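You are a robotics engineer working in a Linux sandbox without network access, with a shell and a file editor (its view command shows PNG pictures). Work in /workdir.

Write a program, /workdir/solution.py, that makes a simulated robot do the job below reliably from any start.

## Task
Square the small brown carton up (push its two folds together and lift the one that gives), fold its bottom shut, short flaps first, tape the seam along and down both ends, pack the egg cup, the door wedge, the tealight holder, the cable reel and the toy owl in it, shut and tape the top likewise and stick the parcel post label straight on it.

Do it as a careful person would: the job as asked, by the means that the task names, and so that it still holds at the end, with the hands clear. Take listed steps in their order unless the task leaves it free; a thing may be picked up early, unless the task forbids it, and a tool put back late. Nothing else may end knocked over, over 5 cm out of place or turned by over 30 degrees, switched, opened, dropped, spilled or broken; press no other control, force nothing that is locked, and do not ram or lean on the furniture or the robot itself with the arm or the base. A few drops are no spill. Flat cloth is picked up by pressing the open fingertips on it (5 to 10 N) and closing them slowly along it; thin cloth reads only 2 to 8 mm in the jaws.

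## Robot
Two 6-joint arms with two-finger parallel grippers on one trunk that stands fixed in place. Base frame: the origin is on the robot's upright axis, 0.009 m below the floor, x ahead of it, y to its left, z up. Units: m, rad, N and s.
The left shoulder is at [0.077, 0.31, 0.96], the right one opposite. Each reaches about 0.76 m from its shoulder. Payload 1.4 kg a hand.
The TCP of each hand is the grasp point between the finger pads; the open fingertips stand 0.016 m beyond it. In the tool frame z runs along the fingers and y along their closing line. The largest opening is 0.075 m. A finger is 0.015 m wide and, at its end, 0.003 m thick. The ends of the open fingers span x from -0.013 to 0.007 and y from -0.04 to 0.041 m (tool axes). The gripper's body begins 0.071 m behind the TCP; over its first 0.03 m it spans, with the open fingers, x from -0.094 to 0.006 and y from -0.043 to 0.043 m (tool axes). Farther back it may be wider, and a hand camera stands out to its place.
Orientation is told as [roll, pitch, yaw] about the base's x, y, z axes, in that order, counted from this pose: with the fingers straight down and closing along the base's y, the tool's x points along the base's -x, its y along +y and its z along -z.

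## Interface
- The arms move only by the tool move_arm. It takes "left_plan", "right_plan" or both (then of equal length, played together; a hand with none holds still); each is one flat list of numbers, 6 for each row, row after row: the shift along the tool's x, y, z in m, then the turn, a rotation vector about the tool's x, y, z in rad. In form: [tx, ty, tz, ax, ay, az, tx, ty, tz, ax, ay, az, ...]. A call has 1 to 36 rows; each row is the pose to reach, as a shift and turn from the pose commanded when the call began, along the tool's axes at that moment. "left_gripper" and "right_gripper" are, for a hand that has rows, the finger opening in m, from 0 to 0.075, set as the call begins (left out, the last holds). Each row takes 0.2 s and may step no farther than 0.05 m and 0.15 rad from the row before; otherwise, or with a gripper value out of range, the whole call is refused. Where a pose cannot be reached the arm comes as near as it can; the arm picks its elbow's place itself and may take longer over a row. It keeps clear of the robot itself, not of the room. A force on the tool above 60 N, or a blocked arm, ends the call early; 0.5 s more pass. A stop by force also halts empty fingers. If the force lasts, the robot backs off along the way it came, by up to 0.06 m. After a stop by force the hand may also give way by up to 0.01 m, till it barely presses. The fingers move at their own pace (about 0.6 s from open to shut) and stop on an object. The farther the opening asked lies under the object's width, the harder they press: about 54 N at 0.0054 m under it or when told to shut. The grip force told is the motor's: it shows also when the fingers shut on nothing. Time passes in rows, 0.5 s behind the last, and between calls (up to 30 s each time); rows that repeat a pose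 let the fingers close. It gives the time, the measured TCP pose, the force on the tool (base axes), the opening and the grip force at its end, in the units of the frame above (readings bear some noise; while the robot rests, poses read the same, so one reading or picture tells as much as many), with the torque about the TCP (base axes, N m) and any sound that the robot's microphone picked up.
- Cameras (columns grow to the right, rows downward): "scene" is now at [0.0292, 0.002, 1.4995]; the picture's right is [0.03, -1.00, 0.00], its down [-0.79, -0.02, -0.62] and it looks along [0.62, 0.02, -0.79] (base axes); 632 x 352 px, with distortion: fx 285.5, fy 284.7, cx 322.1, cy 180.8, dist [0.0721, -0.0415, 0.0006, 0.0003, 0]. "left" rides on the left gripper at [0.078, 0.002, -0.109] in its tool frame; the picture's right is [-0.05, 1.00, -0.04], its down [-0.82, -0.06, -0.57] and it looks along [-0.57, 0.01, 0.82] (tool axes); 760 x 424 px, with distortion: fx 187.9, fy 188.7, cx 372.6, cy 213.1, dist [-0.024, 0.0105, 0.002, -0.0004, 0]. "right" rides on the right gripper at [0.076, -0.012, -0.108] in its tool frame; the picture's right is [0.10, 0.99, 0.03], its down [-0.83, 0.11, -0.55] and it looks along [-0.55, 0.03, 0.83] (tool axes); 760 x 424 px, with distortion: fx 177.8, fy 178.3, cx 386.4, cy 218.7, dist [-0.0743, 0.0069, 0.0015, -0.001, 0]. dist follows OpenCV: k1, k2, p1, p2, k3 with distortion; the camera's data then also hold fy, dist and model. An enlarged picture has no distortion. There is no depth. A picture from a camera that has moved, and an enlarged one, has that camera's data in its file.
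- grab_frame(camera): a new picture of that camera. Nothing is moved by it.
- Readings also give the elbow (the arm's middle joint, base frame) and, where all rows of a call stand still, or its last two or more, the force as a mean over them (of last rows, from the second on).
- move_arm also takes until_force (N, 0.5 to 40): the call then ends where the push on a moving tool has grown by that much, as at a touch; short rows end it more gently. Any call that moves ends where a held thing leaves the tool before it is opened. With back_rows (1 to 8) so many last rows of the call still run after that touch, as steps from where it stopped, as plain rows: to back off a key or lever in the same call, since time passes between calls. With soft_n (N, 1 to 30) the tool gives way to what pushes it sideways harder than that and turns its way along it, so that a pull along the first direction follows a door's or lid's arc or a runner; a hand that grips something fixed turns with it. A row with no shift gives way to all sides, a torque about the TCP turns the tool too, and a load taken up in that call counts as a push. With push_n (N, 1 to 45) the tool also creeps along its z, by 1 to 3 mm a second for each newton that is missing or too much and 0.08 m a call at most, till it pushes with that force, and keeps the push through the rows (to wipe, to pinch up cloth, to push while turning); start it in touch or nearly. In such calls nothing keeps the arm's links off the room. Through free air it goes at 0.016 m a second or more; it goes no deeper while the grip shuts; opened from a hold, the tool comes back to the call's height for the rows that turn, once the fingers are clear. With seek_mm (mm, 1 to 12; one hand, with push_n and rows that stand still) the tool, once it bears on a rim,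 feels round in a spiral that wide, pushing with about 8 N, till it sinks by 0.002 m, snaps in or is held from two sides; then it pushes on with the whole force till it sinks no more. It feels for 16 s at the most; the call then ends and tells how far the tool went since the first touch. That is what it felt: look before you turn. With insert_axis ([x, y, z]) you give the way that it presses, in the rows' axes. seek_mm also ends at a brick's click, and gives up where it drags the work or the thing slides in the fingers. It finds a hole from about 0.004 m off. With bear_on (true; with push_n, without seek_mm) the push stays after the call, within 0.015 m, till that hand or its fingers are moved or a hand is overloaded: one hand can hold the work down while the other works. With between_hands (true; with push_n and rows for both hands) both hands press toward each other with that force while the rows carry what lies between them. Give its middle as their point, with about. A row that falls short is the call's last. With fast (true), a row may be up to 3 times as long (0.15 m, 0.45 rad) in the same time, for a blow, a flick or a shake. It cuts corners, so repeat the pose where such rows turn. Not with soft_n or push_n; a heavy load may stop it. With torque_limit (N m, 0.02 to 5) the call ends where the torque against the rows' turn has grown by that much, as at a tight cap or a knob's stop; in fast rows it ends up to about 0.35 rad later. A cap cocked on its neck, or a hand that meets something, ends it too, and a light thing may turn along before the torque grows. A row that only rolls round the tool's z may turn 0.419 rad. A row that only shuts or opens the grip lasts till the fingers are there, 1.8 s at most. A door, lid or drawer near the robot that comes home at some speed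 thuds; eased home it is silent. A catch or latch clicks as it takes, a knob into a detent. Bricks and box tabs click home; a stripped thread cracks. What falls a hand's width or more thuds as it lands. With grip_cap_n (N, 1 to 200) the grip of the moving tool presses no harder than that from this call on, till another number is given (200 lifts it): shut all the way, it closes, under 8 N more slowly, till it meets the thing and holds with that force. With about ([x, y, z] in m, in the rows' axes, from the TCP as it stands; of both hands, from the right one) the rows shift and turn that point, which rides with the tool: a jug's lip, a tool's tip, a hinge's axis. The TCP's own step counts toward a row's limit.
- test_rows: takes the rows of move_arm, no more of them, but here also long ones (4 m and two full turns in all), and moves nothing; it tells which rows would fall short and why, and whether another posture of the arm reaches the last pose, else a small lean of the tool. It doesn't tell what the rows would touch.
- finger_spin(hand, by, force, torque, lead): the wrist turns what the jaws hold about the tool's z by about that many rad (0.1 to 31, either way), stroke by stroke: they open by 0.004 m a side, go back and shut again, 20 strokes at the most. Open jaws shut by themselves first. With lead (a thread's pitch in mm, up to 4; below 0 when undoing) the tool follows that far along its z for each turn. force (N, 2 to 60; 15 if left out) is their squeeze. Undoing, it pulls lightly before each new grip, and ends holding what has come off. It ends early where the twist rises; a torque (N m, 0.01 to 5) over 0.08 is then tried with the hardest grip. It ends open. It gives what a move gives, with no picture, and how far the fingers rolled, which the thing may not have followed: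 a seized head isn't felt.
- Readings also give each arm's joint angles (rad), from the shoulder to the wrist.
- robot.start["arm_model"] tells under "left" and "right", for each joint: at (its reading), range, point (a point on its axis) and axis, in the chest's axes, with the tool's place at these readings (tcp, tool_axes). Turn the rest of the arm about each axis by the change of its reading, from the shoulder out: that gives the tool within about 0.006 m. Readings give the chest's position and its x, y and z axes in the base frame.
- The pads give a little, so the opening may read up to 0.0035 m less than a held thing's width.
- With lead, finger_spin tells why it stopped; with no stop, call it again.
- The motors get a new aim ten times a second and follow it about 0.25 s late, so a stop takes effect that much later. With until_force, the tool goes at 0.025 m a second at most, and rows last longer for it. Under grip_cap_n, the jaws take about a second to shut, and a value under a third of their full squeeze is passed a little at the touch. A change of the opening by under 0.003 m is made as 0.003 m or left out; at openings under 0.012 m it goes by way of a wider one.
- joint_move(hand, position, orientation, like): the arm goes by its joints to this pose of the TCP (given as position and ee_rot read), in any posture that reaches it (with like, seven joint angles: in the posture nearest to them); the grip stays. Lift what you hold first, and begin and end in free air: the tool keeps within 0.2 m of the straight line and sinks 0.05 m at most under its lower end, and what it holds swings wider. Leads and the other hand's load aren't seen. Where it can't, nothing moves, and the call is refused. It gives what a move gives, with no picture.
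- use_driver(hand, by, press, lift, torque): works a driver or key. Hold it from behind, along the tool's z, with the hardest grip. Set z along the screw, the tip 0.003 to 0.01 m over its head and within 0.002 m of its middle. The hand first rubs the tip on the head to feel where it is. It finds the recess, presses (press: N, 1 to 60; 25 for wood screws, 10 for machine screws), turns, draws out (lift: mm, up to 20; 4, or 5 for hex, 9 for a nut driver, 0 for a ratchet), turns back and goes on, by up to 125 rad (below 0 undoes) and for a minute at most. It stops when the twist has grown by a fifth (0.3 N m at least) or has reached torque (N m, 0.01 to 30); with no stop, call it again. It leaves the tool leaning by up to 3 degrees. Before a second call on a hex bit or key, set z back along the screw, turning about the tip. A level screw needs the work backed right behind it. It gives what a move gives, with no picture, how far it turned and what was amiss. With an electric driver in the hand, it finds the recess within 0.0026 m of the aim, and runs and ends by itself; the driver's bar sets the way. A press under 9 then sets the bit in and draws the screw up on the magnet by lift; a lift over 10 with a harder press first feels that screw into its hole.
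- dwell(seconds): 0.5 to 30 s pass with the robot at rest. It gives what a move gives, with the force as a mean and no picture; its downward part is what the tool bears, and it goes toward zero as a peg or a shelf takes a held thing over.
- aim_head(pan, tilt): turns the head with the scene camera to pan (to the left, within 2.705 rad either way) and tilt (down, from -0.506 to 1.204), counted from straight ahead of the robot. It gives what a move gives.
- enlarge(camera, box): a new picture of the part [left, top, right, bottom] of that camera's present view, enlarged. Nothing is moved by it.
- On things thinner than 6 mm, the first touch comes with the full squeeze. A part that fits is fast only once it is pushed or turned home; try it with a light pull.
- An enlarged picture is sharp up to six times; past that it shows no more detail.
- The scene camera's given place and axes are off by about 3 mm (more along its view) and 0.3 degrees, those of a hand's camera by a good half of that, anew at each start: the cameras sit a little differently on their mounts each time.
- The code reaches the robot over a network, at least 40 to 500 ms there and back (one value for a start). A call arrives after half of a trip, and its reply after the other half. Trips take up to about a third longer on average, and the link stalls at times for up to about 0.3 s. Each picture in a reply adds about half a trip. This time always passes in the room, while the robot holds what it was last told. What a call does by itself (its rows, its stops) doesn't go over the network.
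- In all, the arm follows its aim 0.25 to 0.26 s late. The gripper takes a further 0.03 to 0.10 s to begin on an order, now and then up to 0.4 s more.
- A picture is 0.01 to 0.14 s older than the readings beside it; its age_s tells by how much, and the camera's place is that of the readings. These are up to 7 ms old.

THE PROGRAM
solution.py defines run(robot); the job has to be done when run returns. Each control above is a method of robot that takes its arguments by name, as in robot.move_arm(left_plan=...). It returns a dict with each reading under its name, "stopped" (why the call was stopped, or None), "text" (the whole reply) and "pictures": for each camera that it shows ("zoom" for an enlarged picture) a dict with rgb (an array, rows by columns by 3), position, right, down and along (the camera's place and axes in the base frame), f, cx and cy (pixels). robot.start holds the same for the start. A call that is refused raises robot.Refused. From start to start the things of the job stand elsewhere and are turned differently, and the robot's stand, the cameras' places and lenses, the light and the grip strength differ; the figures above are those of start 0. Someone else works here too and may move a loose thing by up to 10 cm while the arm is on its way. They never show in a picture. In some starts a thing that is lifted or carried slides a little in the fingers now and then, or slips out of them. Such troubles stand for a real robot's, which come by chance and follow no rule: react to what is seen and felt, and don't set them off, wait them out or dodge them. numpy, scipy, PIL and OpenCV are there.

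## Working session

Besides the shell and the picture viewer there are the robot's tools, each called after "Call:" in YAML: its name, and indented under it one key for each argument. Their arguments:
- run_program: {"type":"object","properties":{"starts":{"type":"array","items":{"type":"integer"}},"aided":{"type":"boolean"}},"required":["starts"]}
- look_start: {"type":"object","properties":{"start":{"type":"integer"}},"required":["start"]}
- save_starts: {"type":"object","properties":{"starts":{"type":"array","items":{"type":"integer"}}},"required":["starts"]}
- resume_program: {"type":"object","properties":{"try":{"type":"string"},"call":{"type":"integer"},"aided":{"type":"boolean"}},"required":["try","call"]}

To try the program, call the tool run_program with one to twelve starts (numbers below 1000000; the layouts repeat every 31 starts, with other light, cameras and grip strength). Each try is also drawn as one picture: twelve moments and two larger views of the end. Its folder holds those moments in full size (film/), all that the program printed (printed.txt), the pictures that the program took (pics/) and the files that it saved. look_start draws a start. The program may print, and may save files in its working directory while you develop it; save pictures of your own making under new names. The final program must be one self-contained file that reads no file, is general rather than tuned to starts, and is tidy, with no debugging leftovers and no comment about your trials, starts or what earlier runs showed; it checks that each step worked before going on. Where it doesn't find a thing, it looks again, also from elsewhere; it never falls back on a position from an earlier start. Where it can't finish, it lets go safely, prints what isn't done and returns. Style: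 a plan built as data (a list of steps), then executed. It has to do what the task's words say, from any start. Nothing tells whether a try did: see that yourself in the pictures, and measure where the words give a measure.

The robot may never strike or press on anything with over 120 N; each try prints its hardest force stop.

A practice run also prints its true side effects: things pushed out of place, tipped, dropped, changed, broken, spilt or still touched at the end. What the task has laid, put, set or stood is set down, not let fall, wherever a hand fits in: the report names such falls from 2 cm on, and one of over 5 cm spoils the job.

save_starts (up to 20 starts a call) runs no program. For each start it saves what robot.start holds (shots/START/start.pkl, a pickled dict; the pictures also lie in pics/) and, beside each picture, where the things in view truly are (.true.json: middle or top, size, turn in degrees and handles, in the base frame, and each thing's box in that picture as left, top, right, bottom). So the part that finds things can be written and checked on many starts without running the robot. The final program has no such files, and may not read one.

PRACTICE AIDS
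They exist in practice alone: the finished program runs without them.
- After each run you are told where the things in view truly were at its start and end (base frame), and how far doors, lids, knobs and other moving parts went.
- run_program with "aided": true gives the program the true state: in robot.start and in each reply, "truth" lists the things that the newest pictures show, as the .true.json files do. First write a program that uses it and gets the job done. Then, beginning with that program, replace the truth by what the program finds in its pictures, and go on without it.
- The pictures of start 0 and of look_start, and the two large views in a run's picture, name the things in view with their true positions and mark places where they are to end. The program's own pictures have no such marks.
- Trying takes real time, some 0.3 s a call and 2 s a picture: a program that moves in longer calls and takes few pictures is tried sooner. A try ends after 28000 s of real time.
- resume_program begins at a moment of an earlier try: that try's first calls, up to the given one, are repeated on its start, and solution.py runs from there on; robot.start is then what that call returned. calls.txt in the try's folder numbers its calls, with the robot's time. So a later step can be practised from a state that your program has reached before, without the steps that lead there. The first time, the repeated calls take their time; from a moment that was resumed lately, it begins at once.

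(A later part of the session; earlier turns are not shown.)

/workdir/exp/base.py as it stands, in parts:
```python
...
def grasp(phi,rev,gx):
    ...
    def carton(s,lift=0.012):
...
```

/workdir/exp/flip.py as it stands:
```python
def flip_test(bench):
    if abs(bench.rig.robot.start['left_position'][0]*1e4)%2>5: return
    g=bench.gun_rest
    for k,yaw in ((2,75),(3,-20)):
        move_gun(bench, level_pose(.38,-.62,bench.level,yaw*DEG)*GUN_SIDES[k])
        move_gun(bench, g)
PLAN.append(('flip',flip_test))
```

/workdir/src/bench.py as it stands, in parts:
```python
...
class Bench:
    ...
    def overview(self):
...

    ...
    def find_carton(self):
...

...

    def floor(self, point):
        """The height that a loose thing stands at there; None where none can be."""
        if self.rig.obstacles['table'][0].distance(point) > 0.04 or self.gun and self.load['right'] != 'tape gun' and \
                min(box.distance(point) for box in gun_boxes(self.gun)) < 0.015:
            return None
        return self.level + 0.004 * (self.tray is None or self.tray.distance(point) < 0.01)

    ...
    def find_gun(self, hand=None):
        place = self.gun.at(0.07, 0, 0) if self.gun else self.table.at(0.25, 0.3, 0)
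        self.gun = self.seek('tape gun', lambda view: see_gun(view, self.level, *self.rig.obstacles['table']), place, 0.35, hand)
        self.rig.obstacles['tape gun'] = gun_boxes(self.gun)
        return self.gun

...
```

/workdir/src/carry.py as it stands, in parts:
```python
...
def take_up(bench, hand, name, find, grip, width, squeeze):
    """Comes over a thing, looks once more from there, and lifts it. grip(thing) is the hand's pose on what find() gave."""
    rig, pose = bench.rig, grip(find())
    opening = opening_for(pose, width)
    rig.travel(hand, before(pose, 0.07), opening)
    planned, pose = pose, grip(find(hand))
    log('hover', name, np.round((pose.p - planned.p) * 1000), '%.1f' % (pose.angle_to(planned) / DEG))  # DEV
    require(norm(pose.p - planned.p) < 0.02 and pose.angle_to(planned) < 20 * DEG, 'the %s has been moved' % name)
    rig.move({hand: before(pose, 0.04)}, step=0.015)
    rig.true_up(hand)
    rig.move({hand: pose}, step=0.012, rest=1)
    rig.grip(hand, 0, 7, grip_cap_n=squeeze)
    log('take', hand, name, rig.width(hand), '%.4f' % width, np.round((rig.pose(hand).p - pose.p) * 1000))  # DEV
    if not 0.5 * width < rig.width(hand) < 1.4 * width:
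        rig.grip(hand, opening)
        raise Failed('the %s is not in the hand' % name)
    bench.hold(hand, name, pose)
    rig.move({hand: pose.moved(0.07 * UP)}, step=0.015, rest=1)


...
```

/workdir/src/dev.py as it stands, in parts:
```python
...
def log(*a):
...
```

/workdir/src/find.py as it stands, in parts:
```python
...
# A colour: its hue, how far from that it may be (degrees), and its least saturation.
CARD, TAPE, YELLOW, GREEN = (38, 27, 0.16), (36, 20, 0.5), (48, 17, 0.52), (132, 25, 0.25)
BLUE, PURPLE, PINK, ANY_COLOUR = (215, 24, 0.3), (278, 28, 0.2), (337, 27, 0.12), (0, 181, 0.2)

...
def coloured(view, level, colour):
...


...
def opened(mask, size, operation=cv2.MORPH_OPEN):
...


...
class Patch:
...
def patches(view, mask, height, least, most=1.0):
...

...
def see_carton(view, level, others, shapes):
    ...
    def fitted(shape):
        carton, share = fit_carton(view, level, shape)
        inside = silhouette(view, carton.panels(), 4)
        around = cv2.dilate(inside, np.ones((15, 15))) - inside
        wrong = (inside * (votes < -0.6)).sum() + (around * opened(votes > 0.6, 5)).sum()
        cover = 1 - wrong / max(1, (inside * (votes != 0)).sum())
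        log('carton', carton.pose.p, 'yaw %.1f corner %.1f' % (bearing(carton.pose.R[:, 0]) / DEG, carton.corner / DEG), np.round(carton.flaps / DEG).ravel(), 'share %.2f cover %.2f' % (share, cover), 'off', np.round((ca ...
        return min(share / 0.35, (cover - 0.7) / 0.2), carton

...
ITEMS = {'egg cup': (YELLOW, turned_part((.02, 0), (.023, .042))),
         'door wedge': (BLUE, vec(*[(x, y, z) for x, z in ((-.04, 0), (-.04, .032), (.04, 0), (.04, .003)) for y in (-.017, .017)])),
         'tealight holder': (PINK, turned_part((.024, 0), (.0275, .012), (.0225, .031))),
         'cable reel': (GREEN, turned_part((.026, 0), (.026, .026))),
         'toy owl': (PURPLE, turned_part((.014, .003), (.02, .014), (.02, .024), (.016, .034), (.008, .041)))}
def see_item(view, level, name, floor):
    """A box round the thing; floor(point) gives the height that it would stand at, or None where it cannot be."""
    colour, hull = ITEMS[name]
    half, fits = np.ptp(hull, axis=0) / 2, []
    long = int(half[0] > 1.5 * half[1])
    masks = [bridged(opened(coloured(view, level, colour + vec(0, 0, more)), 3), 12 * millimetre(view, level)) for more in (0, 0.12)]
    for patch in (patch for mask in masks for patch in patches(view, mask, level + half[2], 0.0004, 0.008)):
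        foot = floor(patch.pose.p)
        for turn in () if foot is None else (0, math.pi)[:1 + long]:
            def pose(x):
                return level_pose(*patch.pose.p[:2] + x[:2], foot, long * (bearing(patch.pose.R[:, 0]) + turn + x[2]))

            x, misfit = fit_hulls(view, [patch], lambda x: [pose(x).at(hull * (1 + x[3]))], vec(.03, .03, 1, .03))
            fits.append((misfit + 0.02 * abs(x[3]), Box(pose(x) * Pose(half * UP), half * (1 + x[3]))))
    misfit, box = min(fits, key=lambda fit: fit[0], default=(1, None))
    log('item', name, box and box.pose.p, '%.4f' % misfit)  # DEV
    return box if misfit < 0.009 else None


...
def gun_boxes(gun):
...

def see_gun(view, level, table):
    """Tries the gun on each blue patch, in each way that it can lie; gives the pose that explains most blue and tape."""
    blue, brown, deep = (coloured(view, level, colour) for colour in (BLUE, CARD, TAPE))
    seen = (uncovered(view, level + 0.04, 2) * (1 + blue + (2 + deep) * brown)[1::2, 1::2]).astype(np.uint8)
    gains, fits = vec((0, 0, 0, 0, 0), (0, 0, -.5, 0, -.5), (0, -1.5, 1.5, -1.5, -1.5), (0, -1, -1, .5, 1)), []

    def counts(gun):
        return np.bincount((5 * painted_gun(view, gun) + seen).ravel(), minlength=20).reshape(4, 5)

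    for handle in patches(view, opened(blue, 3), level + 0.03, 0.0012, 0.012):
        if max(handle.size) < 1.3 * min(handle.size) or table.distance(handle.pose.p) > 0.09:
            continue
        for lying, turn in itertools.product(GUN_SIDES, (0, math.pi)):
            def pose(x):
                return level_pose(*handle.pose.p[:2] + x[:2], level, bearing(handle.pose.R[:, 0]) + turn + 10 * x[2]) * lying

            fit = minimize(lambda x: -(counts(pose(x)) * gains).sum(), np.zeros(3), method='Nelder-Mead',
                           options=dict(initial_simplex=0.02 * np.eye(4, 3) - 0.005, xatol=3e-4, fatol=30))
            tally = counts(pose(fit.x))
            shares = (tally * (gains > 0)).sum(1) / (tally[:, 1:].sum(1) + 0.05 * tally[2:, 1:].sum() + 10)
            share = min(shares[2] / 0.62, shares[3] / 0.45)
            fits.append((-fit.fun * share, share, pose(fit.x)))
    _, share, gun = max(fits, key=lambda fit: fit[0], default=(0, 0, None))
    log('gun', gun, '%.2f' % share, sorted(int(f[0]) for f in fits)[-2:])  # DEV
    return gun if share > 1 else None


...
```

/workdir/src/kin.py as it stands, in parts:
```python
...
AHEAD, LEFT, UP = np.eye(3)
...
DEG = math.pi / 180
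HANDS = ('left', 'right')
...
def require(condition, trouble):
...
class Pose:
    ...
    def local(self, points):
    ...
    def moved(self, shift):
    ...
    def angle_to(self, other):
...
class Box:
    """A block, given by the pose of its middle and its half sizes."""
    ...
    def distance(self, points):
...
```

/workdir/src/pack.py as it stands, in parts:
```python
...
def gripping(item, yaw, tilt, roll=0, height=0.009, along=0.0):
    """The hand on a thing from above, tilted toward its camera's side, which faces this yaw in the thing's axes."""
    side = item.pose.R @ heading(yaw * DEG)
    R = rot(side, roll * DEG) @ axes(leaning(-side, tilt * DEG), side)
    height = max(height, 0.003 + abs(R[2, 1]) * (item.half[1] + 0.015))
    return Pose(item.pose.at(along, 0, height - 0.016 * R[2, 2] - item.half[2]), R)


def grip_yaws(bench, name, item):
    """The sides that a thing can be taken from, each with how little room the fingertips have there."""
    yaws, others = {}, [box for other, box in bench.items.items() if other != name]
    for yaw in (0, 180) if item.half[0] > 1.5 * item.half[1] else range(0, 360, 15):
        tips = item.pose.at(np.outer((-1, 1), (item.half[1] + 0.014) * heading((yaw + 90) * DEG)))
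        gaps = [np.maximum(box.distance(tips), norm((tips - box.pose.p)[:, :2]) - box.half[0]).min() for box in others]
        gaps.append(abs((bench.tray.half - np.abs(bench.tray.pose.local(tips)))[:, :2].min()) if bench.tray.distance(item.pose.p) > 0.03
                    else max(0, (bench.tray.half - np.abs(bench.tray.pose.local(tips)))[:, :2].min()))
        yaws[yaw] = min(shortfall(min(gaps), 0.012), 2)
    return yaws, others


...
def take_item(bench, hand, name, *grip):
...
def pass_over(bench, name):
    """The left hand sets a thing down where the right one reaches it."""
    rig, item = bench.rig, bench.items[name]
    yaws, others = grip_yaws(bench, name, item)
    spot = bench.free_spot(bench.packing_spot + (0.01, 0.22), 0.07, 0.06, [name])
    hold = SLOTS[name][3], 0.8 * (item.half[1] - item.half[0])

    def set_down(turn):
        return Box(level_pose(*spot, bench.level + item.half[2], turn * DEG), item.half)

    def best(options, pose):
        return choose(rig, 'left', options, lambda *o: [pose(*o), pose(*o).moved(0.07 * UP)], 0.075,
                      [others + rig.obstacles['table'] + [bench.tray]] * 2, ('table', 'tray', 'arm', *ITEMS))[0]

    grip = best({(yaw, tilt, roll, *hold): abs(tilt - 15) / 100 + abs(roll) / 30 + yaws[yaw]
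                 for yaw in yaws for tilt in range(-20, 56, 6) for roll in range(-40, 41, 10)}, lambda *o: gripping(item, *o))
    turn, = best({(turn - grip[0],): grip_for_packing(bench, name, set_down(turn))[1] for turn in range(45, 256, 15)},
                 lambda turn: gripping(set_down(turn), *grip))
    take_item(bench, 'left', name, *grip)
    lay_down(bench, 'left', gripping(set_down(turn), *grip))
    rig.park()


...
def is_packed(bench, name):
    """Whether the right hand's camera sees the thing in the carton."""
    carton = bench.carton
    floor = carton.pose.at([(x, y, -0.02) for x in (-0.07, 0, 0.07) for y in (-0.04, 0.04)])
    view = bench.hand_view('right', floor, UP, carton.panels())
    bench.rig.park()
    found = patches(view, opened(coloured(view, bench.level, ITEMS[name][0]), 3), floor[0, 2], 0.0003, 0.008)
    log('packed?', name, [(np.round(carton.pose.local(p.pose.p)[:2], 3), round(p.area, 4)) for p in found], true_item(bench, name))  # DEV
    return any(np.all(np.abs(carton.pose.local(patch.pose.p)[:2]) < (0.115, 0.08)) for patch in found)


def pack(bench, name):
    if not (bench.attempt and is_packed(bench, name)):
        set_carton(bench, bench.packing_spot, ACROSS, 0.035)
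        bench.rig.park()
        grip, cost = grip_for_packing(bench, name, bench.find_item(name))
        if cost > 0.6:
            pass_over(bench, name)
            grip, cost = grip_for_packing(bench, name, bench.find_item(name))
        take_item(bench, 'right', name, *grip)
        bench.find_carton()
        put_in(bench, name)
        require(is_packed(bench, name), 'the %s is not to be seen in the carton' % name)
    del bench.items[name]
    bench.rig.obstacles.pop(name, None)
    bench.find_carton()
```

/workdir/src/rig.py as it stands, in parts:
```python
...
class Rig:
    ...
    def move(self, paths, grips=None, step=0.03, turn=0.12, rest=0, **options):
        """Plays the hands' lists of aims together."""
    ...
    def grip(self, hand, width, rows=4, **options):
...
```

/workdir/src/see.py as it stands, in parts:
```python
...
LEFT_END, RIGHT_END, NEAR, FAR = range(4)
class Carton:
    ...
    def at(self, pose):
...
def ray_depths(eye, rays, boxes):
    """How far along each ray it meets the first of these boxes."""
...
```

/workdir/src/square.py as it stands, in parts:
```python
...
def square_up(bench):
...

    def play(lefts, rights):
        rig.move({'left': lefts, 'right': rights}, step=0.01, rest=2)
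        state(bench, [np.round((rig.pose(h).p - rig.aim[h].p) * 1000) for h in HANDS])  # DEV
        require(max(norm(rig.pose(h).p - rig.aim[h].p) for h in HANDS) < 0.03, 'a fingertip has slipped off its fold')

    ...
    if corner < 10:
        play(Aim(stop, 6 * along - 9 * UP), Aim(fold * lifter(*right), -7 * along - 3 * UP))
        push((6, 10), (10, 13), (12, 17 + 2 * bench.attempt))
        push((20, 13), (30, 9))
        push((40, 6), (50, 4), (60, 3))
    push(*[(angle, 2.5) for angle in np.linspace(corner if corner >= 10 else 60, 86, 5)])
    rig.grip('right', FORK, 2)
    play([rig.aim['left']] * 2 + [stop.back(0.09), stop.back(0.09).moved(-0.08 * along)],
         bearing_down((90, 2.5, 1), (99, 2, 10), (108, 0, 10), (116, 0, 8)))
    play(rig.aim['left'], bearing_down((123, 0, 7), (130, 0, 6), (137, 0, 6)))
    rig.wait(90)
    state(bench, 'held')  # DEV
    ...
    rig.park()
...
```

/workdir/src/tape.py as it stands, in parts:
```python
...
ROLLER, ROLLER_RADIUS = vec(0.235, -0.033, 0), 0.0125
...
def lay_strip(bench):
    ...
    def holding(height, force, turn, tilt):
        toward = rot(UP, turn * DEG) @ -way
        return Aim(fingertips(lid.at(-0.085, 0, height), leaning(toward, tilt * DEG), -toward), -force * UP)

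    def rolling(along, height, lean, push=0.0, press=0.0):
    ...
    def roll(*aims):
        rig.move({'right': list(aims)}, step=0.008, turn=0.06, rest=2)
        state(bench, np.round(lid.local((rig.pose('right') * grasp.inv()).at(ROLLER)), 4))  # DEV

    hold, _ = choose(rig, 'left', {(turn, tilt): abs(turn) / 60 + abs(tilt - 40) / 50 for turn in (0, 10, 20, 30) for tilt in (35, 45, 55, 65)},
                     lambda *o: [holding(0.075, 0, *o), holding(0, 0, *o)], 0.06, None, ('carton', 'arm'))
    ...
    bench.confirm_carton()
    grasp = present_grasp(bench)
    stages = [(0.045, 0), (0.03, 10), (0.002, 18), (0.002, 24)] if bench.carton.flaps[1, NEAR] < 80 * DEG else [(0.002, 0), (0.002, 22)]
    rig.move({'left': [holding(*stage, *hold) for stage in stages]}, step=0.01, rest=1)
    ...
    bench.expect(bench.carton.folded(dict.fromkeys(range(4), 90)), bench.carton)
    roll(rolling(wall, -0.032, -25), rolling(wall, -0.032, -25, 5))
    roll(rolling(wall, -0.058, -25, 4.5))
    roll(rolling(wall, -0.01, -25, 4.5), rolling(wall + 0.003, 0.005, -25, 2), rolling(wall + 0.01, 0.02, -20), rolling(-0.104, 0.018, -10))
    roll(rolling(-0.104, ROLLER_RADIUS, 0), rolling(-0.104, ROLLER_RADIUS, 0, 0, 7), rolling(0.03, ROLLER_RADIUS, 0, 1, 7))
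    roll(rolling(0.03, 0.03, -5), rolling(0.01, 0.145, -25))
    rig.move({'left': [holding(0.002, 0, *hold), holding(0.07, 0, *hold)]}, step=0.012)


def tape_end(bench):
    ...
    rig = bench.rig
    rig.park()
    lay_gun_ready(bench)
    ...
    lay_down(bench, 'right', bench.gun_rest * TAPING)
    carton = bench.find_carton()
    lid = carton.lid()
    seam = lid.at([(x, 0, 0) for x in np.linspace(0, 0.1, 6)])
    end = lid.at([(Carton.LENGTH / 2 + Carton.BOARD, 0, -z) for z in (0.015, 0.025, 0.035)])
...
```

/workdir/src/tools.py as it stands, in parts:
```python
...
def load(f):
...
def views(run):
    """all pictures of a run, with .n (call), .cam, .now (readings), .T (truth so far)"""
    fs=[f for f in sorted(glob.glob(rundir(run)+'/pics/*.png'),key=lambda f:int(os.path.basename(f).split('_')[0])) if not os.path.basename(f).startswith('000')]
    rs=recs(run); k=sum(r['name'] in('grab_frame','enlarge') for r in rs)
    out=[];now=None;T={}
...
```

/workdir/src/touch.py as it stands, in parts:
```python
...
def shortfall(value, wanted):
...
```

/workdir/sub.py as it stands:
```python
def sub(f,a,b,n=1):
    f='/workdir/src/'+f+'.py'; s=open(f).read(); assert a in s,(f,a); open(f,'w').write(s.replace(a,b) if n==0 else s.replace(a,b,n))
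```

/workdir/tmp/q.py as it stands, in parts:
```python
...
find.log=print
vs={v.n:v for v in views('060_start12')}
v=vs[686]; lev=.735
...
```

View /workdir/tmp/a.png

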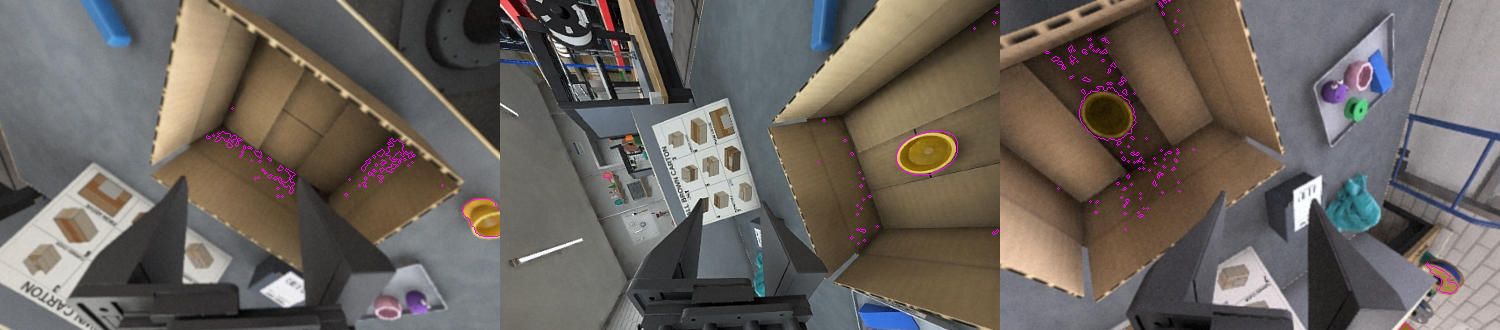

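```bash
cd /workdir && grep -n "def ray_depths" -A12 src/see.py | head -16; cat > tmp/e.py <<'E'
from sub import sub
s=open('src/tape.py').read()
a=s.index('    roll(rolling(wall, -0.032'); b=s.index("    roll(rolling(-0.104, ROLLER_RADIUS, 0)")
s=s[:a]+'''    push = 6 + 0.5 * bench.attempt
    roller = roll(rolling(wall, -0.034, -25), rolling(wall, -0.034, -25, push))
    lid = lid.moved(np.clip(-roller[0] - wall, -0.012, 0.012) * way)
    roll(rolling(wall, -0.062, -25, push))
    roll(rolling(wall, -0.006, -25, push), rolling(wall + 0.003, 0.006, -25, 3), rolling(wall + 0.01, 0.02, -20), rolling(-0.104, 0.016, -10))
'''+s[b:]
open('src/tape.py','w').write(s)
sub('tape',""".at(ROLLER)), 4))  # DEV
""",""".at(ROLLER)), 4))  # DEV
        return lid.local(rig.pose('right').at(grasp.local(ROLLER)))
""")
sub('tape','''    roll(rolling(-0.104, ROLLER_RADIUS, 0), rolling(-0.104, ROLLER_RADIUS, 0, 0, 7), rolling(0.03, ROLLER_RADIUS, 0, 1, 7))
''','''    roller = roll(rolling(-0.104, ROLLER_RADIUS, 0), rolling(-0.104, ROLLER_RADIUS, 0, 0.5, push + 2))
    require(roller[2] > -0.004, 'the roller has slipped off the edge')
    roll(rolling(0.03, ROLLER_RADIUS, 0, 1, push + 2))
''')
sub('tape',"lid.at(-0.085, 0, height)","lid.at(-0.068, 0, height)")
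sub('tape',"(0.002, 18), (0.002, 24)] if bench.carton.flaps[1, NEAR] < 80 * DEG else [(0.002, 0), (0.002, 22)]","(0.002, 18), (0.002, 25)] if bench.carton.flaps[1, NEAR] < 80 * DEG else [(0.002, 0), (0.002, 23)]")
sub('square',"    def play(lefts, rights):","    def play(lefts, rights, leeway=0.03):")
sub('square',"for h in HANDS) < 0.03, 'a fingertip has slipped off its fold')","for h in HANDS) < leeway, 'a fingertip has slipped off its fold')")
sub('square',"(108, 0, 10), (116, 0, 8)))","(108, 0, 10), (116, 0, 8)), 0.05)")
sub('square',"(130, 0, 6), (137, 0, 6)))","(130, 0, 6), (137, 0, 6)), 0.04)")
sub('find',"return min(share / 0.35, (cover - 0.7) / 0.2), carton","return min(share / 0.35, (cover + 0.15 * share - 0.76) / 0.2), carton")
sub('find',"def see_gun(view, level, table):","def see_gun(view, level, table, last):")
sub('find',"            fits.append((-fit.fun * share, share, pose(fit.x)))","            unturned = last is not None and last.angle_to(pose(fit.x)) < 25 * DEG\n            fits.append((-fit.fun * share * (1.5 if unturned else 1), share, pose(fit.x)))")
sub('bench',"*self.rig.obstacles['table'])","*self.rig.obstacles['table'], self.gun)")
sub('bench','''    def floor(self, point):
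        """The height that a loose thing stands at there; None where none can be."""
        if self.rig.obstacles['table'][0].distance(point) > 0.04 or self.gun and self.load['right'] != 'tape gun' and \\
                min(box.distance(point) for box in gun_boxes(self.gun)) < 0.015:
            return None
''','''    def floor(self, eye, point):
        """The height that a loose thing stands at there; None where none can be seen, being off the table or behind something."""
        boxes = [Box(box.pose, box.half + 0.005) for name in ('carton', 'tape gun') for box in self.rig.obstacles.get(name, ())]
        if self.rig.obstacles['table'][0].distance(point) > 0.04 or ray_depths(eye, (point - eye)[None], boxes)[0] < 1:
            return None
''')
sub('find',"foot = floor(patch.pose.p)","foot = floor(view.pose.p, patch.pose.p)")
sub('find',"floor(point) gives","floor(eye, point) gives")
sub('pack','''    found = patches(view, opened(coloured(view, bench.level, ITEMS[name][0]), 3), floor[0, 2], 0.0003, 0.008)
''','''    colour = DEEP_YELLOW if ITEMS[name][0] is YELLOW else ITEMS[name][0]
    found = patches(view, opened(coloured(view, bench.level, colour), 3), floor[0, 2], 0.0003, 0.008)
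''')
sub('find',"CARD, TAPE, YELLOW, GREEN = (38, 27, 0.16), (36, 20, 0.5), (48, 17, 0.52), (132, 25, 0.25)\nBLUE, PURPLE, PINK, ANY_COLOUR = ","CARD, TAPE, YELLOW, DEEP_YELLOW = (38, 27, 0.16), (36, 20, 0.5), (48, 17, 0.52), (48, 17, 0.65)\nGREEN, BLUE, PURPLE, PINK, ANY_COLOUR = (132, 25, 0.25), ")
sub('pack',"    if not (bench.attempt and is_packed(bench, name)):","    if not bench.attempt or see_item(bench.overview(), bench.level, name, bench.floor) or not is_packed(bench, name):")
sub('pack','''        take_item(bench, 'right', name, *grip)
        bench.find_carton()
''','''        bench.find_carton()
        take_item(bench, 'right', name, *grip)
''')
sub('pack',"    height = max(height, 0.003 + abs(R[2, 1]) * (item.half[1] + 0.015))","    height = max(height - 0.015 * abs(R[2, 1]), 0.001 + abs(R[2, 1]) * (item.half[1] + 0.004))")
sub('pack',"for yaw in (0, 180) if item.half[0] > 1.5 * item.half[1] else range(0, 360, 15):","long = item.half[0] > 1.5 * item.half[1]\n    for yaw in (-20, 0, 20, 160, 180, 200) if long else range(0, 360, 15):")
sub('pack',"yaws[yaw] = min(shortfall(min(gaps), 0.012), 2)","yaws[yaw] = min(shortfall(min(gaps), 0.012), 2) + (0.3 if long and yaw % 180 else 0)")
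sub('pack',"0.8 * (item.half[1] - item.half[0])","item.half[1] - item.half[0]")
sub('carry',"    rig.move({hand: pose}, step=0.012, rest=1)\n    rig.grip(hand, 0, 7","    rig.move({hand: pose.moved(-0.004 * UP)}, step=0.012, rest=1)\n    rig.grip(hand, 0, 7")
E
PYTHONPATH=. python3 tmp/e.py; cat > tmp/v.py <<'E'
import sys; sys.path.insert(0,'src')
from tools import *
import find
from find import *
for r in ('063_start8','063_start1','062_start6','060_start12'):
  n=0
  for l in open(f'runs/{r}/log.txt'):
    if 'grab_frame' in l: n=int(l.split()[0][1:])
    if 'packed? egg' in l: break
  v=[v for v in views(r) if v.n==n][0]
  print([round(p.area,4) for p in patches(v,opened(coloured(v,.745,DEEP_YELLOW),3),.78,.0001)])
E
python3 tmp/v.py; ./mk FAILS=5 EXTRA=exp/flip.py; CL=3 ./dry 8 9 2 7 10 14
```

```text
74:def ray_depths(eye, rays, boxes):
75-    """How far along each ray it meets the first of these boxes."""
76-    nearest = np.full(len(rays), np.inf)
77-    for box in boxes:
78-        start, d = box.pose.local(eye), rays @ box.pose.R + 1e-12
79-        a, b = (-box.half - start) / d, (box.half - start) / d
80-        enter, leave = np.minimum(a, b).max(1), np.maximum(a, b).min(1)
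81-        nearest = np.where((enter < leave) & (enter > 0), np.minimum(nearest, enter), nearest)
82-    return nearest
83-
84-
85-def hidden(view, points):
86-    """Which points the robot's arms hide in this picture."""
[0.001, 0.001]
[0.0015]
[0.0022]
[0.002]
8 sim 2163 s, cpu 57 s 
  move_gun 7 [0.35 -0.55 0.76 | 90.0 6.5 -150.0] [ 35. 292. -1.] [35.0, 270.0, -1.0] 4.58 [ 5.3 29.1 2.2] 
  move_gun 11 [0.42 -0.59 0.77 -90.0] [ 5. 270. 1.] [5.0, 292.0, 1.0] 4.09 [ 0.1 1302.1 2.1]
9 sim 2164 s, cpu 64 s 
  label plan ((4.81), 'right', (1, -20), 36, (32, 180, -1, 0)) 
  move_gun 1 [0.38 -0.62 0.75 | 90.0 6.5 -105.0] [ 5. 292. 1.] [5.0, 270.0, 1.0] 4.09 [5. 7.1 0. ] 
  move_gun 8 [0.38 -0.60 0.77 -120.0] [ 5. 270. 1.] [5.0, 292.0, 1.0] 4.88 [ 0. 1302.1 2.4]
2 sim 2196 s, cpu 67 s 
  move_gun 1 [0.38 -0.62 0.75 | 90.0 6.5 -105.0] [ 5. 292. 1.] [5.0, 270.0, 1.0] 4.09 [5. 7.1 0. ] 
  move_gun 11 [0.42 -0.59 0.76 -90.0] [ 5. 270. 1.] [5.0, 292.0, 1.0] 4.09 [ 0. 1302.1 2.1]
7 sim 2138 s, cpu 70 s 
  label plan ((3.70), 'left', (-1, -20), 36, (22, 0, -1, 0)) 
  move_gun 1 [0.38 -0.62 0.75 | 90.0 6.5 -105.0] [ 5. 292. 1.] [5.0, 270.0, 1.0] 4.09 [5. 7.1 0. ] 
  move_gun 11 [0.42 -0.59 0.76 -90.0] [ 5. 270. 1.] [5.0, 292.0, 1.0] 4.09 [ 0. 1302.1 2.1]
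10 sim 2078 s, cpu 77 s 
  turn the carton over: XXXXX the right arm finds no free way call 240 
  move_gun 1 [0.38 -0.62 0.75 | 90.0 6.5 -105.0] [ 5. 292. 1.] [5.0, 270.0, 1.0] 4.09 [5. 7.1 0. ] 
  move_gun 11 [0.42 -0.59 0.76 -90.0] [ 5. 270. 1.] [5.0, 292.0, 1.0] 4.09 [ 0. 1302.1 2.1]
14 sim 2168 s, cpu 61 s 
  move_gun 7 [0.35 -0.55 0.75 | 90.0 6.5 -150.0] [ 35. 292. -1.] [35.0, 270.0, -1.0] 4.75 [ 5.5 13.8 2.2] 
  move_gun 11 [0.41 -0.63 0.76 -90.0] [ 5. 270. 1.] [5.0, 292.0, 1.0] 4.09 [ 0. 1302.1 2.5]
```

```bash
cd /workdir && ls && wc -l src/*.py && cat mk && cat exp/flip.py && cat src/main.py
```

```text
dry
exp
lg
mk
mont.py
old
pics
runs
shots
solution.py
src
start0
sub.py
tmp
zs
   207 src/bench.py
    44 src/carry.py
   108 src/dev.py
    56 src/fake.py
   355 src/find.py
   115 src/fold.py
   182 src/handle.py
     1 src/head.py
   248 src/kin.py
   106 src/label.py
    72 src/main.py
   129 src/pack.py
   263 src/rig.py
   198 src/see.py
   138 src/square.py
   180 src/tape.py
    78 src/tools.py
   138 src/touch.py
  2618 total
#!/usr/bin/env python3
"""mk [final] [STOP=n] [FAILS=n] [SOFT=a,b] [RESUME=run:call] [EXTRA=exp/x.py] -> solution.py"""
import sys,re
o=dict(a.split('=',1) for a in sys.argv[1:] if '=' in a); final='final' in sys.argv
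parts=['head','kin','rig','see','find','touch','bench']+([] if final else ['dev'])+['handle','square','fold','carry','tape','pack','label','main']
out=[]
for n in parts:
    out.append(''.join(l for l in open(f'/workdir/src/{n}.py') if '# LOCAL' not in l and not(final and '# DEV' in l)).strip('\n')+'\n')
s=out[0]+'\n\n'.join(out[1:])
if not final:
    r=o.get('RESUME'); r=r and (r.split(':')[0],int(r.split(':')[1]))
    if r: s=s.replace('Bench(Rig(robot))','Bench(type("R",(),dict(robot=robot)))')
    s+='\nSTOP,FAILS,SOFT,RESUME=%s,%s,%r,%r\n'%(o.get('STOP',99),o.get('FAILS',99),[x for x in o.get('SOFT','').split(',') if x],r)
    s+='_run=run\ndef run(robot):\n    try: _run(robot)\n    except SystemExit: pass\n    except Exception:\n        import traceback; log(traceback.format_exc()); print("CRASH")\n    robot.aim_head(pan=2.6,tilt=-.5)\n'
    if 'EXTRA' in o: s+=open(o['EXTRA']).read()
open('/workdir/solution.py','w').write(s); compile(s,'solution.py','exec')
def flip_test(bench):
    if abs(bench.rig.robot.start['left_position'][0]*1e4)%2>5: return
    g=bench.gun_rest
    for k,yaw in ((2,75),(3,-20)):
        move_gun(bench, level_pose(.38,-.62,bench.level,yaw*DEG)*GUN_SIDES[k])
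        move_gun(bench, g)
PLAN.append(('flip',flip_test))
from label import *  # LOCAL

# ---------------------------------------------------------------- the plan

ATTEMPTS = 5


def shutting(end, peak, seconds):
    return [('fold the short %s flaps' % end, fold_short_flaps, peak, seconds),
            ('fold the long %s flaps' % end, fold_long_flaps, peak, seconds),
            ('tape the %s seam from one end' % end, tape_end),
            ('turn the carton end for end', half_turn),
            ('tape the %s seam from the other end' % end, tape_end)]


PLAN = [('find the things', survey),
        ('calibrate the left hand', calibrate, 'left'),
        ('calibrate the right hand', calibrate, 'right'),
        ('lay the tape gun aside', lay_gun_aside),
        ('square the carton up', square_up),
        ('stand the carton bottom up', stand_bottom_up),
        ('lay the tape gun ready', lay_gun_ready),
        *shutting('bottom', 150, 30),
        ('turn the carton over', turn_over),
        *[('pack the ' + name, pack, name) for name in ITEMS],
        *shutting('top', 142, 120),
        ('stick the label on', stick_label),
        ('put the tape gun back', put_gun_back)]


def get_clear(bench):
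    """Takes the hands off what they touch, lays what they hold back where it was and parks them."""
    rig = bench.rig
    for hand in reversed(HANDS):
        if bench.has_lost(hand):
            bench.let_go(hand)
        if rig.room(hand, rig.joints(hand)[None], None, ('arm', 'stand'))[0] < 0.02:
            pose = rig.pose(hand).moved(-0.015 * unit(rig.aim[hand].force))
            rig.move({hand: [rig.pose(hand), pose, pose.back(0.02).moved(0.07 * UP)]}, step=0.012)
    for hand in HANDS:
        if bench.load[hand] not in (None, 'label'):
            lay_down(bench, hand, bench.taken[hand])
    rig.park()


def carry_out(bench, name, step, *arguments):
    """Tries a step till its own checks pass."""
    for bench.attempt in range(ATTEMPTS):
        bench.rig.whim = 0.15 * bench.attempt
        try:
            if bench.attempt:
                get_clear(bench)
                if bench.carton:
                    bench.find_carton()
            begin_step(bench, name)  # DEV
            step(bench, *arguments)
            return True
        except Failed as trouble:
            print('%s: %s' % (name, trouble))
            failed_step(bench, trouble)  # DEV
    return False


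def run(robot):
    bench = Bench(Rig(robot))
    bench = dev_begin(bench, PLAN)  # DEV
    for k, step in enumerate(PLAN):
        if not carry_out(bench, *step):
            carry_out(bench, 'let go', get_clear)
            print('Not done: %s.' % '; '.join(name for name, *_ in PLAN[k:]))
            return
    print('The parcel is packed, taped and labelled.')
```

```bash
cd /workdir && cat src/pack.py && cat src/dev.py
```

```text
from tape import *  # LOCAL

# ---------------------------------------------------------------- packing

# Where each thing goes on the carton's floor, the tilt at which the hand fits in with it there,
# and how high over its foot the fingertips can still hold it, which keeps them off the tray's rim.
SLOTS = {'egg cup': (0.005, -0.008, 0, 0.014), 'door wedge': (0.053, 0.034, 30, 0.013), 'tealight holder': (-0.056, -0.034, 32, 0.008),
         'cable reel': (0.058, -0.032, 32, 0.012), 'toy owl': (-0.04, 0.038, 22, 0.011)}


def gripping(item, yaw, tilt, roll=0, height=0.009, along=0.0):
    """The hand on a thing from above, tilted toward its camera's side, which faces this yaw in the thing's axes."""
    side = item.pose.R @ heading(yaw * DEG)
    R = rot(side, roll * DEG) @ axes(leaning(-side, tilt * DEG), side)
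    height = max(height - 0.015 * abs(R[2, 1]), 0.001 + abs(R[2, 1]) * (item.half[1] + 0.004))
    return Pose(item.pose.at(along, 0, height - 0.016 * R[2, 2] - item.half[2]), R)


def grip_yaws(bench, name, item):
    """The sides that a thing can be taken from, each with how little room the fingertips have there."""
    yaws, others = {}, [box for other, box in bench.items.items() if other != name]
    long = item.half[0] > 1.5 * item.half[1]
    for yaw in (-20, 0, 20, 160, 180, 200) if long else range(0, 360, 15):
        tips = item.pose.at(np.outer((-1, 1), (item.half[1] + 0.014) * heading((yaw + 90) * DEG)))
        gaps = [np.maximum(box.distance(tips), norm((tips - box.pose.p)[:, :2]) - box.half[0]).min() for box in others]
        gaps.append(abs((bench.tray.half - np.abs(bench.tray.pose.local(tips)))[:, :2].min()) if bench.tray.distance(item.pose.p) > 0.03
                    else max(0, (bench.tray.half - np.abs(bench.tray.pose.local(tips)))[:, :2].min()))
        yaws[yaw] = min(shortfall(min(gaps), 0.012), 2) + (0.3 if long and yaw % 180 else 0)
    return yaws, others


def grip_for_packing(bench, name, item):
    """The right hand's best side for a thing, at the tilt that it is packed with, and its cost."""
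    tilt, (yaws, others) = SLOTS[name][2], grip_yaws(bench, name, item)
    return choose(bench.rig, 'right', {(yaw, tilt): cost for yaw, cost in yaws.items()},
                  lambda *o: [gripping(item, *o), gripping(item, *o).moved(0.07 * UP)], 0.075, [others] * 2, ('table', 'tray', 'arm', *ITEMS))


def take_item(bench, hand, name, *grip):
    take_up(bench, hand, name, lambda hand=None: bench.find_item(name, hand), lambda item: gripping(item, *grip),
            2 * bench.items[name].half[1], 14)


def pass_over(bench, name):
    """The left hand sets a thing down where the right one reaches it."""
    rig, item = bench.rig, bench.items[name]
    yaws, others = grip_yaws(bench, name, item)
    spot = bench.free_spot(bench.packing_spot + (0.01, 0.22), 0.07, 0.06, [name])
    hold = SLOTS[name][3], item.half[1] - item.half[0]

    def set_down(turn):
        return Box(level_pose(*spot, bench.level + item.half[2], turn * DEG), item.half)

    def best(options, pose):
        return choose(rig, 'left', options, lambda *o: [pose(*o), pose(*o).moved(0.07 * UP)], 0.075,
                      [others + rig.obstacles['table'] + [bench.tray]] * 2, ('table', 'tray', 'arm', *ITEMS))[0]

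    grip = best({(yaw, tilt, roll, *hold): abs(tilt - 15) / 100 + abs(roll) / 30 + yaws[yaw]
                 for yaw in yaws for tilt in range(-20, 56, 6) for roll in range(-40, 41, 10)}, lambda *o: gripping(item, *o))
    turn, = best({(turn - grip[0],): grip_for_packing(bench, name, set_down(turn))[1] for turn in range(45, 256, 15)},
                 lambda turn: gripping(set_down(turn), *grip))
    take_item(bench, 'left', name, *grip)
    lay_down(bench, 'left', gripping(set_down(turn), *grip))
    rig.park()


def way_in(bench, pose):
    """Poses that lead down to this one in the carton, keeping the hand off its flaps as far as there is room."""
    rig, carton = bench.rig, bench.carton
    middles, radii = rig.balls('right', rig.arm['right'].inverse([pose])[0][0])
    local, inner = carton.pose.local(middles), vec(Carton.LENGTH, Carton.WIDTH) / 2
    way = []
    for lift, margins in ((0.2, (.03, .03)), (0.16, (.03, .03)), (0.125, (.02, .03)), (0.09, (.02, .02)), (0.06, (.02, .01))):
        low = local[:, 2] - radii + min(lift, 0.16) < Carton.HEIGHT / 2 + Carton.FLAP + 0.02
        least = margins - inner - (local[low, :2] - radii[low, None]).min(0)
        most = inner - margins - (local[low, :2] + radii[low, None]).max(0)
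        shift = np.where(least < most, np.clip(0, least, most), (least + most) / 2)
        way.append(pose.moved(carton.pose.R @ np.r_[shift, lift]))
    return way + [pose.moved(0.045 * UP), pose.moved(-0.003 * UP)]


def put_in(bench, name):
    rig, carton, half = bench.rig, bench.carton, bench.items[name].half
    x, y, tilt, _ = SLOTS[name]
    slot = Box(Pose(np.r_[carton.pose.at(x, y, 0)[:2], bench.level + 0.008 + half[2]], carton.lid().R), half)
    way = way_in(bench, gripping(slot, 180 * (x > 0), tilt).turned(carton.pose.R[:, 0], 4.5 * y))
    rig.travel('right', way[0])
    bench.confirm_carton()
    bench.confirm_load('right')
    gone = way[:1]
    try:
        for pose in way[1:]:
            rig.move({'right': pose}, step=0.012, rest=1)
            state(bench, np.round((rig.pose('right').p - pose.p) * 1000))  # DEV
            require(rig.pose('right').p[2] < pose.p[2] + 0.018, 'the hand has caught on the carton')
            gone.append(pose)
        rig.grip('right', min(0.075, rig.width('right') + 0.012))
        bench.let_go('right', way[-1])
    finally:
        rig.move({'right': gone[::-1]}, step=0.015)


def is_packed(bench, name):
    """Whether the right hand's camera sees the thing in the carton."""
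    carton = bench.carton
    floor = carton.pose.at([(x, y, -0.02) for x in (-0.07, 0, 0.07) for y in (-0.04, 0.04)])
    view = bench.hand_view('right', floor, UP, carton.panels())
    bench.rig.park()
    colour = DEEP_YELLOW if ITEMS[name][0] is YELLOW else ITEMS[name][0]
    found = patches(view, opened(coloured(view, bench.level, colour), 3), floor[0, 2], 0.0003, 0.008)
    log('packed?', name, [(np.round(carton.pose.local(p.pose.p)[:2], 3), round(p.area, 4)) for p in found], true_item(bench, name))  # DEV
    return any(np.all(np.abs(carton.pose.local(patch.pose.p)[:2]) < (0.115, 0.08)) for patch in found)


def pack(bench, name):
    if not bench.attempt or see_item(bench.overview(), bench.level, name, bench.floor) or not is_packed(bench, name):
        set_carton(bench, bench.packing_spot, ACROSS, 0.035)
        bench.rig.park()
        grip, cost = grip_for_packing(bench, name, bench.find_item(name))
        if cost > 0.6:
            pass_over(bench, name)
            grip, cost = grip_for_packing(bench, name, bench.find_item(name))
        bench.find_carton()
        take_item(bench, 'right', name, *grip)
        put_in(bench, name)
        require(is_packed(bench, name), 'the %s is not to be seen in the carton' % name)
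    del bench.items[name]
    bench.rig.obstacles.pop(name, None)
    bench.find_carton()
# ---- development aids (not part of the final program) ----
import pickle, json, time, glob, os
np.set_printoptions(precision=4, suppress=True, linewidth=170)
Pose.__repr__ = lambda s: '[%.4f %.4f %.4f | %.1f %.1f %.1f]' % (*s.p, *np.degrees(to_rpy(s.R)))
_LOG = open('log.txt', 'w')
_STD = ('clock', 'left_', 'right_', 'chest', 'head pan', 'left joints allow', 'right joints allow')
_call0 = Rig.call
def log(*a):
    print(*a, file=_LOG); _LOG.flush()
def _short(n): return n.replace('small brown carton ', '').replace('small brown ', '')
def _call(self, name, **k):
    if not hasattr(self, 'n'):
        self.n = 0; self.T = {_short(t['name']): dict(t, n=0) for t in self.robot.start.get('truth', [])}
    self.n += 1
    try:
        r = _call0(self, name, **k)
    except Exception as e:
        log('#%d %s REFUSED %s' % (self.n, name, e)); raise
    extra = [l for l in r['text'].split('\n') if not l.startswith(_STD)] if name not in ('enlarge', 'grab_frame') else []
    opts = {a: (round(b, 4) if isinstance(b, float) else b) for a, b in k.items() if not a.endswith('_plan') and a not in ('position', 'orientation', 'like')}
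    s = '#%d %s t=%s %s' % (self.n, name, r.get('clock'), opts or '')
    if name not in ('enlarge', 'grab_frame') and 'left_position' in r:
        for h in HANDS:
            if h + '_plan' in k or k.get('hand') == h or name == 'dwell':
                s += '\n     %s %s F%s w%.4f' % (h[0], self.pose(h), r[h + '_wrist_force'], self.width(h))
    if extra: s += '\n     !! ' + ' | '.join(extra)
    log(s)
    for t in r.get('truth', []): self.T[_short(t['name'])] = dict(t, n=self.n)
    rec = {a: b for a, b in r.items() if a != 'pictures'}
    rec['name'] = name; rec['args'] = k; rec['n'] = self.n
    rec['cams'] = {c: {a: b for a, b in p.items() if a != 'rgb'} for c, p in r.get('pictures', {}).items()}
    rec['offset'] = {h: self.offset[h].copy() for h in HANDS}
    rec['sent'] = {h: (self.sent[h].p, self.sent[h].R) for h in HANDS}
    with open('rec.pkl', 'ab') as f: pickle.dump(rec, f)
    return r
Rig.call = _call
def truth0(robot):
    return {_short(t['name']): dict(t, n=0) for t in robot.start.get('truth', [])}
def zoom_at(g, cam, P, half, v=None):
    v = v or g.look(cam)
    c = v.project(np.asarray(P, float))
    hw = half; hh = half * v.h / v.w
    c = np.clip(c, [hw, hh], [v.w - hw, v.h - hh])
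    return g.look(cam, [c[0] - hw, c[1] - hh, c[0] + hw, c[1] + hh])
def angles(g):
    return ' '.join('%s:%s%s' % (''.join(w[0] for w in n.split()), int(t['now']), '' if t['n'] >= g.n - 3 else '?') for n, t in sorted(g.T.items()) if 'now' in t)
def _plain(o):
    if isinstance(o, dict): return {k: _plain(v) for k, v in o.items() if k != 'pictures'}
    if isinstance(o, (list, tuple)): return type(o)(_plain(v) for v in o)
    if type(o).__name__ in globals() and hasattr(o, '__dict__') and not isinstance(o, type):
        return {'__cls__': type(o).__name__, **{k: _plain(v) for k, v in o.__dict__.items() if k not in ('robot','rgb','shades','warm')}}
    return o
def _live(o):
    if isinstance(o, dict):
        d = {k: _live(v) for k, v in o.items() if k != '__cls__'}
        if '__cls__' not in o: return d
        x = object.__new__(globals()[o['__cls__']]); x.__dict__.update(d); return x
    if isinstance(o, (list, tuple)): return type(o)(_live(v) for v in o)
    return o
def checkpoint(g, state, tag=''):
    """state: anything; g is stored in it or beside it"""
    pickle.dump(_plain(state), open('ck_%d.pkl' % g.n, 'wb')); log('== CHECKPOINT', g.n, tag)
def restore(run, n):
    d = glob.glob('/workdir/runs/%s*' % run if 'start' not in run else '/workdir/runs/' + run)[0]
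    k = max(k for k in (int(f.split('ck_')[1][:-4]) for f in glob.glob(d + '/ck_*')) if k <= n)
    state = _live(pickle.load(open(d + '/ck_%d.pkl' % k, 'rb'))); g = getattr(state, 'rig', state)
    with open(d + '/rec.pkl', 'rb') as f:
        while g.n < n:
            r = pickle.load(f)
            if r['n'] <= k: continue
            g.n = r['n']
            if 'left_position' in r: g.now = r
            for t in r.get('truth', []): g.T[_short(t['name'])] = dict(t, n=g.n)
            for h in HANDS:
                if h + '_plan' in r['args']:
                    w = r['args'][h + '_plan'][-6:]; g.aim[h] = Aim(g.pose(h))
                    g.sent[h] = g.reading(h) if r['stopped'] or 'out of reach' in r['text'] else Pose(*r['sent'][h]) * Pose(w[:3], rotv(w[3:]))
    return state
def state(b,tag=''):
    g=b.rig; c=g.T.get('carton'); log('>>',tag,*[np.round(g.force(h),1) for h in HANDS],*((c['centre'],c['yaw'],c['tilt'],angles(g)) if c else ()))
def compare(b,first=False):
    g=b.rig; t=g.T.get('carton'); c=b.carton
    if not t: return
    if first: g.bias=c.pose.p-(vec(*t['centre'])+0.075*heading(t['yaw']*DEG)+[0,0,.0043]); log('bias',np.round(g.bias*1000,1))
    else: log('  true',np.round((c.pose.p-g.bias-t['centre'])*1000),t['yaw'],t['tilt'],angles(g))
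def true_item(b,name):
    t=b.rig.T.get(name); return t and (np.round(b.carton.pose.local(t['centre']+b.rig.bias),3),t['tilt'])
def begin_step(b,name):
    log('=====',name,'attempt',b.attempt,'call',getattr(b.rig,'n',0),'t',b.rig.now['clock'],'cpu %.0f'%time.process_time())
    if b.attempt==0 and hasattr(b.rig,'n') and name!='let go':
        b.index+=1; pickle.dump(_plain(b),open('ck_%d.pkl'%b.rig.n,'wb'))
    if b.index>=STOP or b.fails>=FAILS: raise SystemExit
def failed_step(b,trouble):
    log('XXXXX',trouble,'call',b.rig.n); b.fails+=1
    if b.carton: b.view_of(b.carton.pose.p,.42); state(b)
_require=require
def require(ok,trouble):
    if not ok and any(s in trouble for s in SOFT): log('SOFT',trouble)
    else: _require(ok,trouble)
def dev_begin(b,plan):
    b.index=b.fails=0
    if RESUME:
        robot=b.rig.robot; b=restore(*RESUME); b.rig.robot=robot; del plan[:b.index]; b.index-=1; b.fails=0; b.rig.__dict__.setdefault('random',np.random.default_rng(0))
    return b
def log_choice(hand,o,cost,costs):
    import sys; f=sys._getframe(2); n=f.f_code.co_name
    if n=='lead_by_flap': return
    if n!='plan_label' and f.f_back.f_code.co_name not in('pass_over','<dictcomp>'): log('choose',n,hand[0],np.round(o,2).tolist(),'%.2f'%cost,np.round(costs,1) if cost>1 else '')
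```

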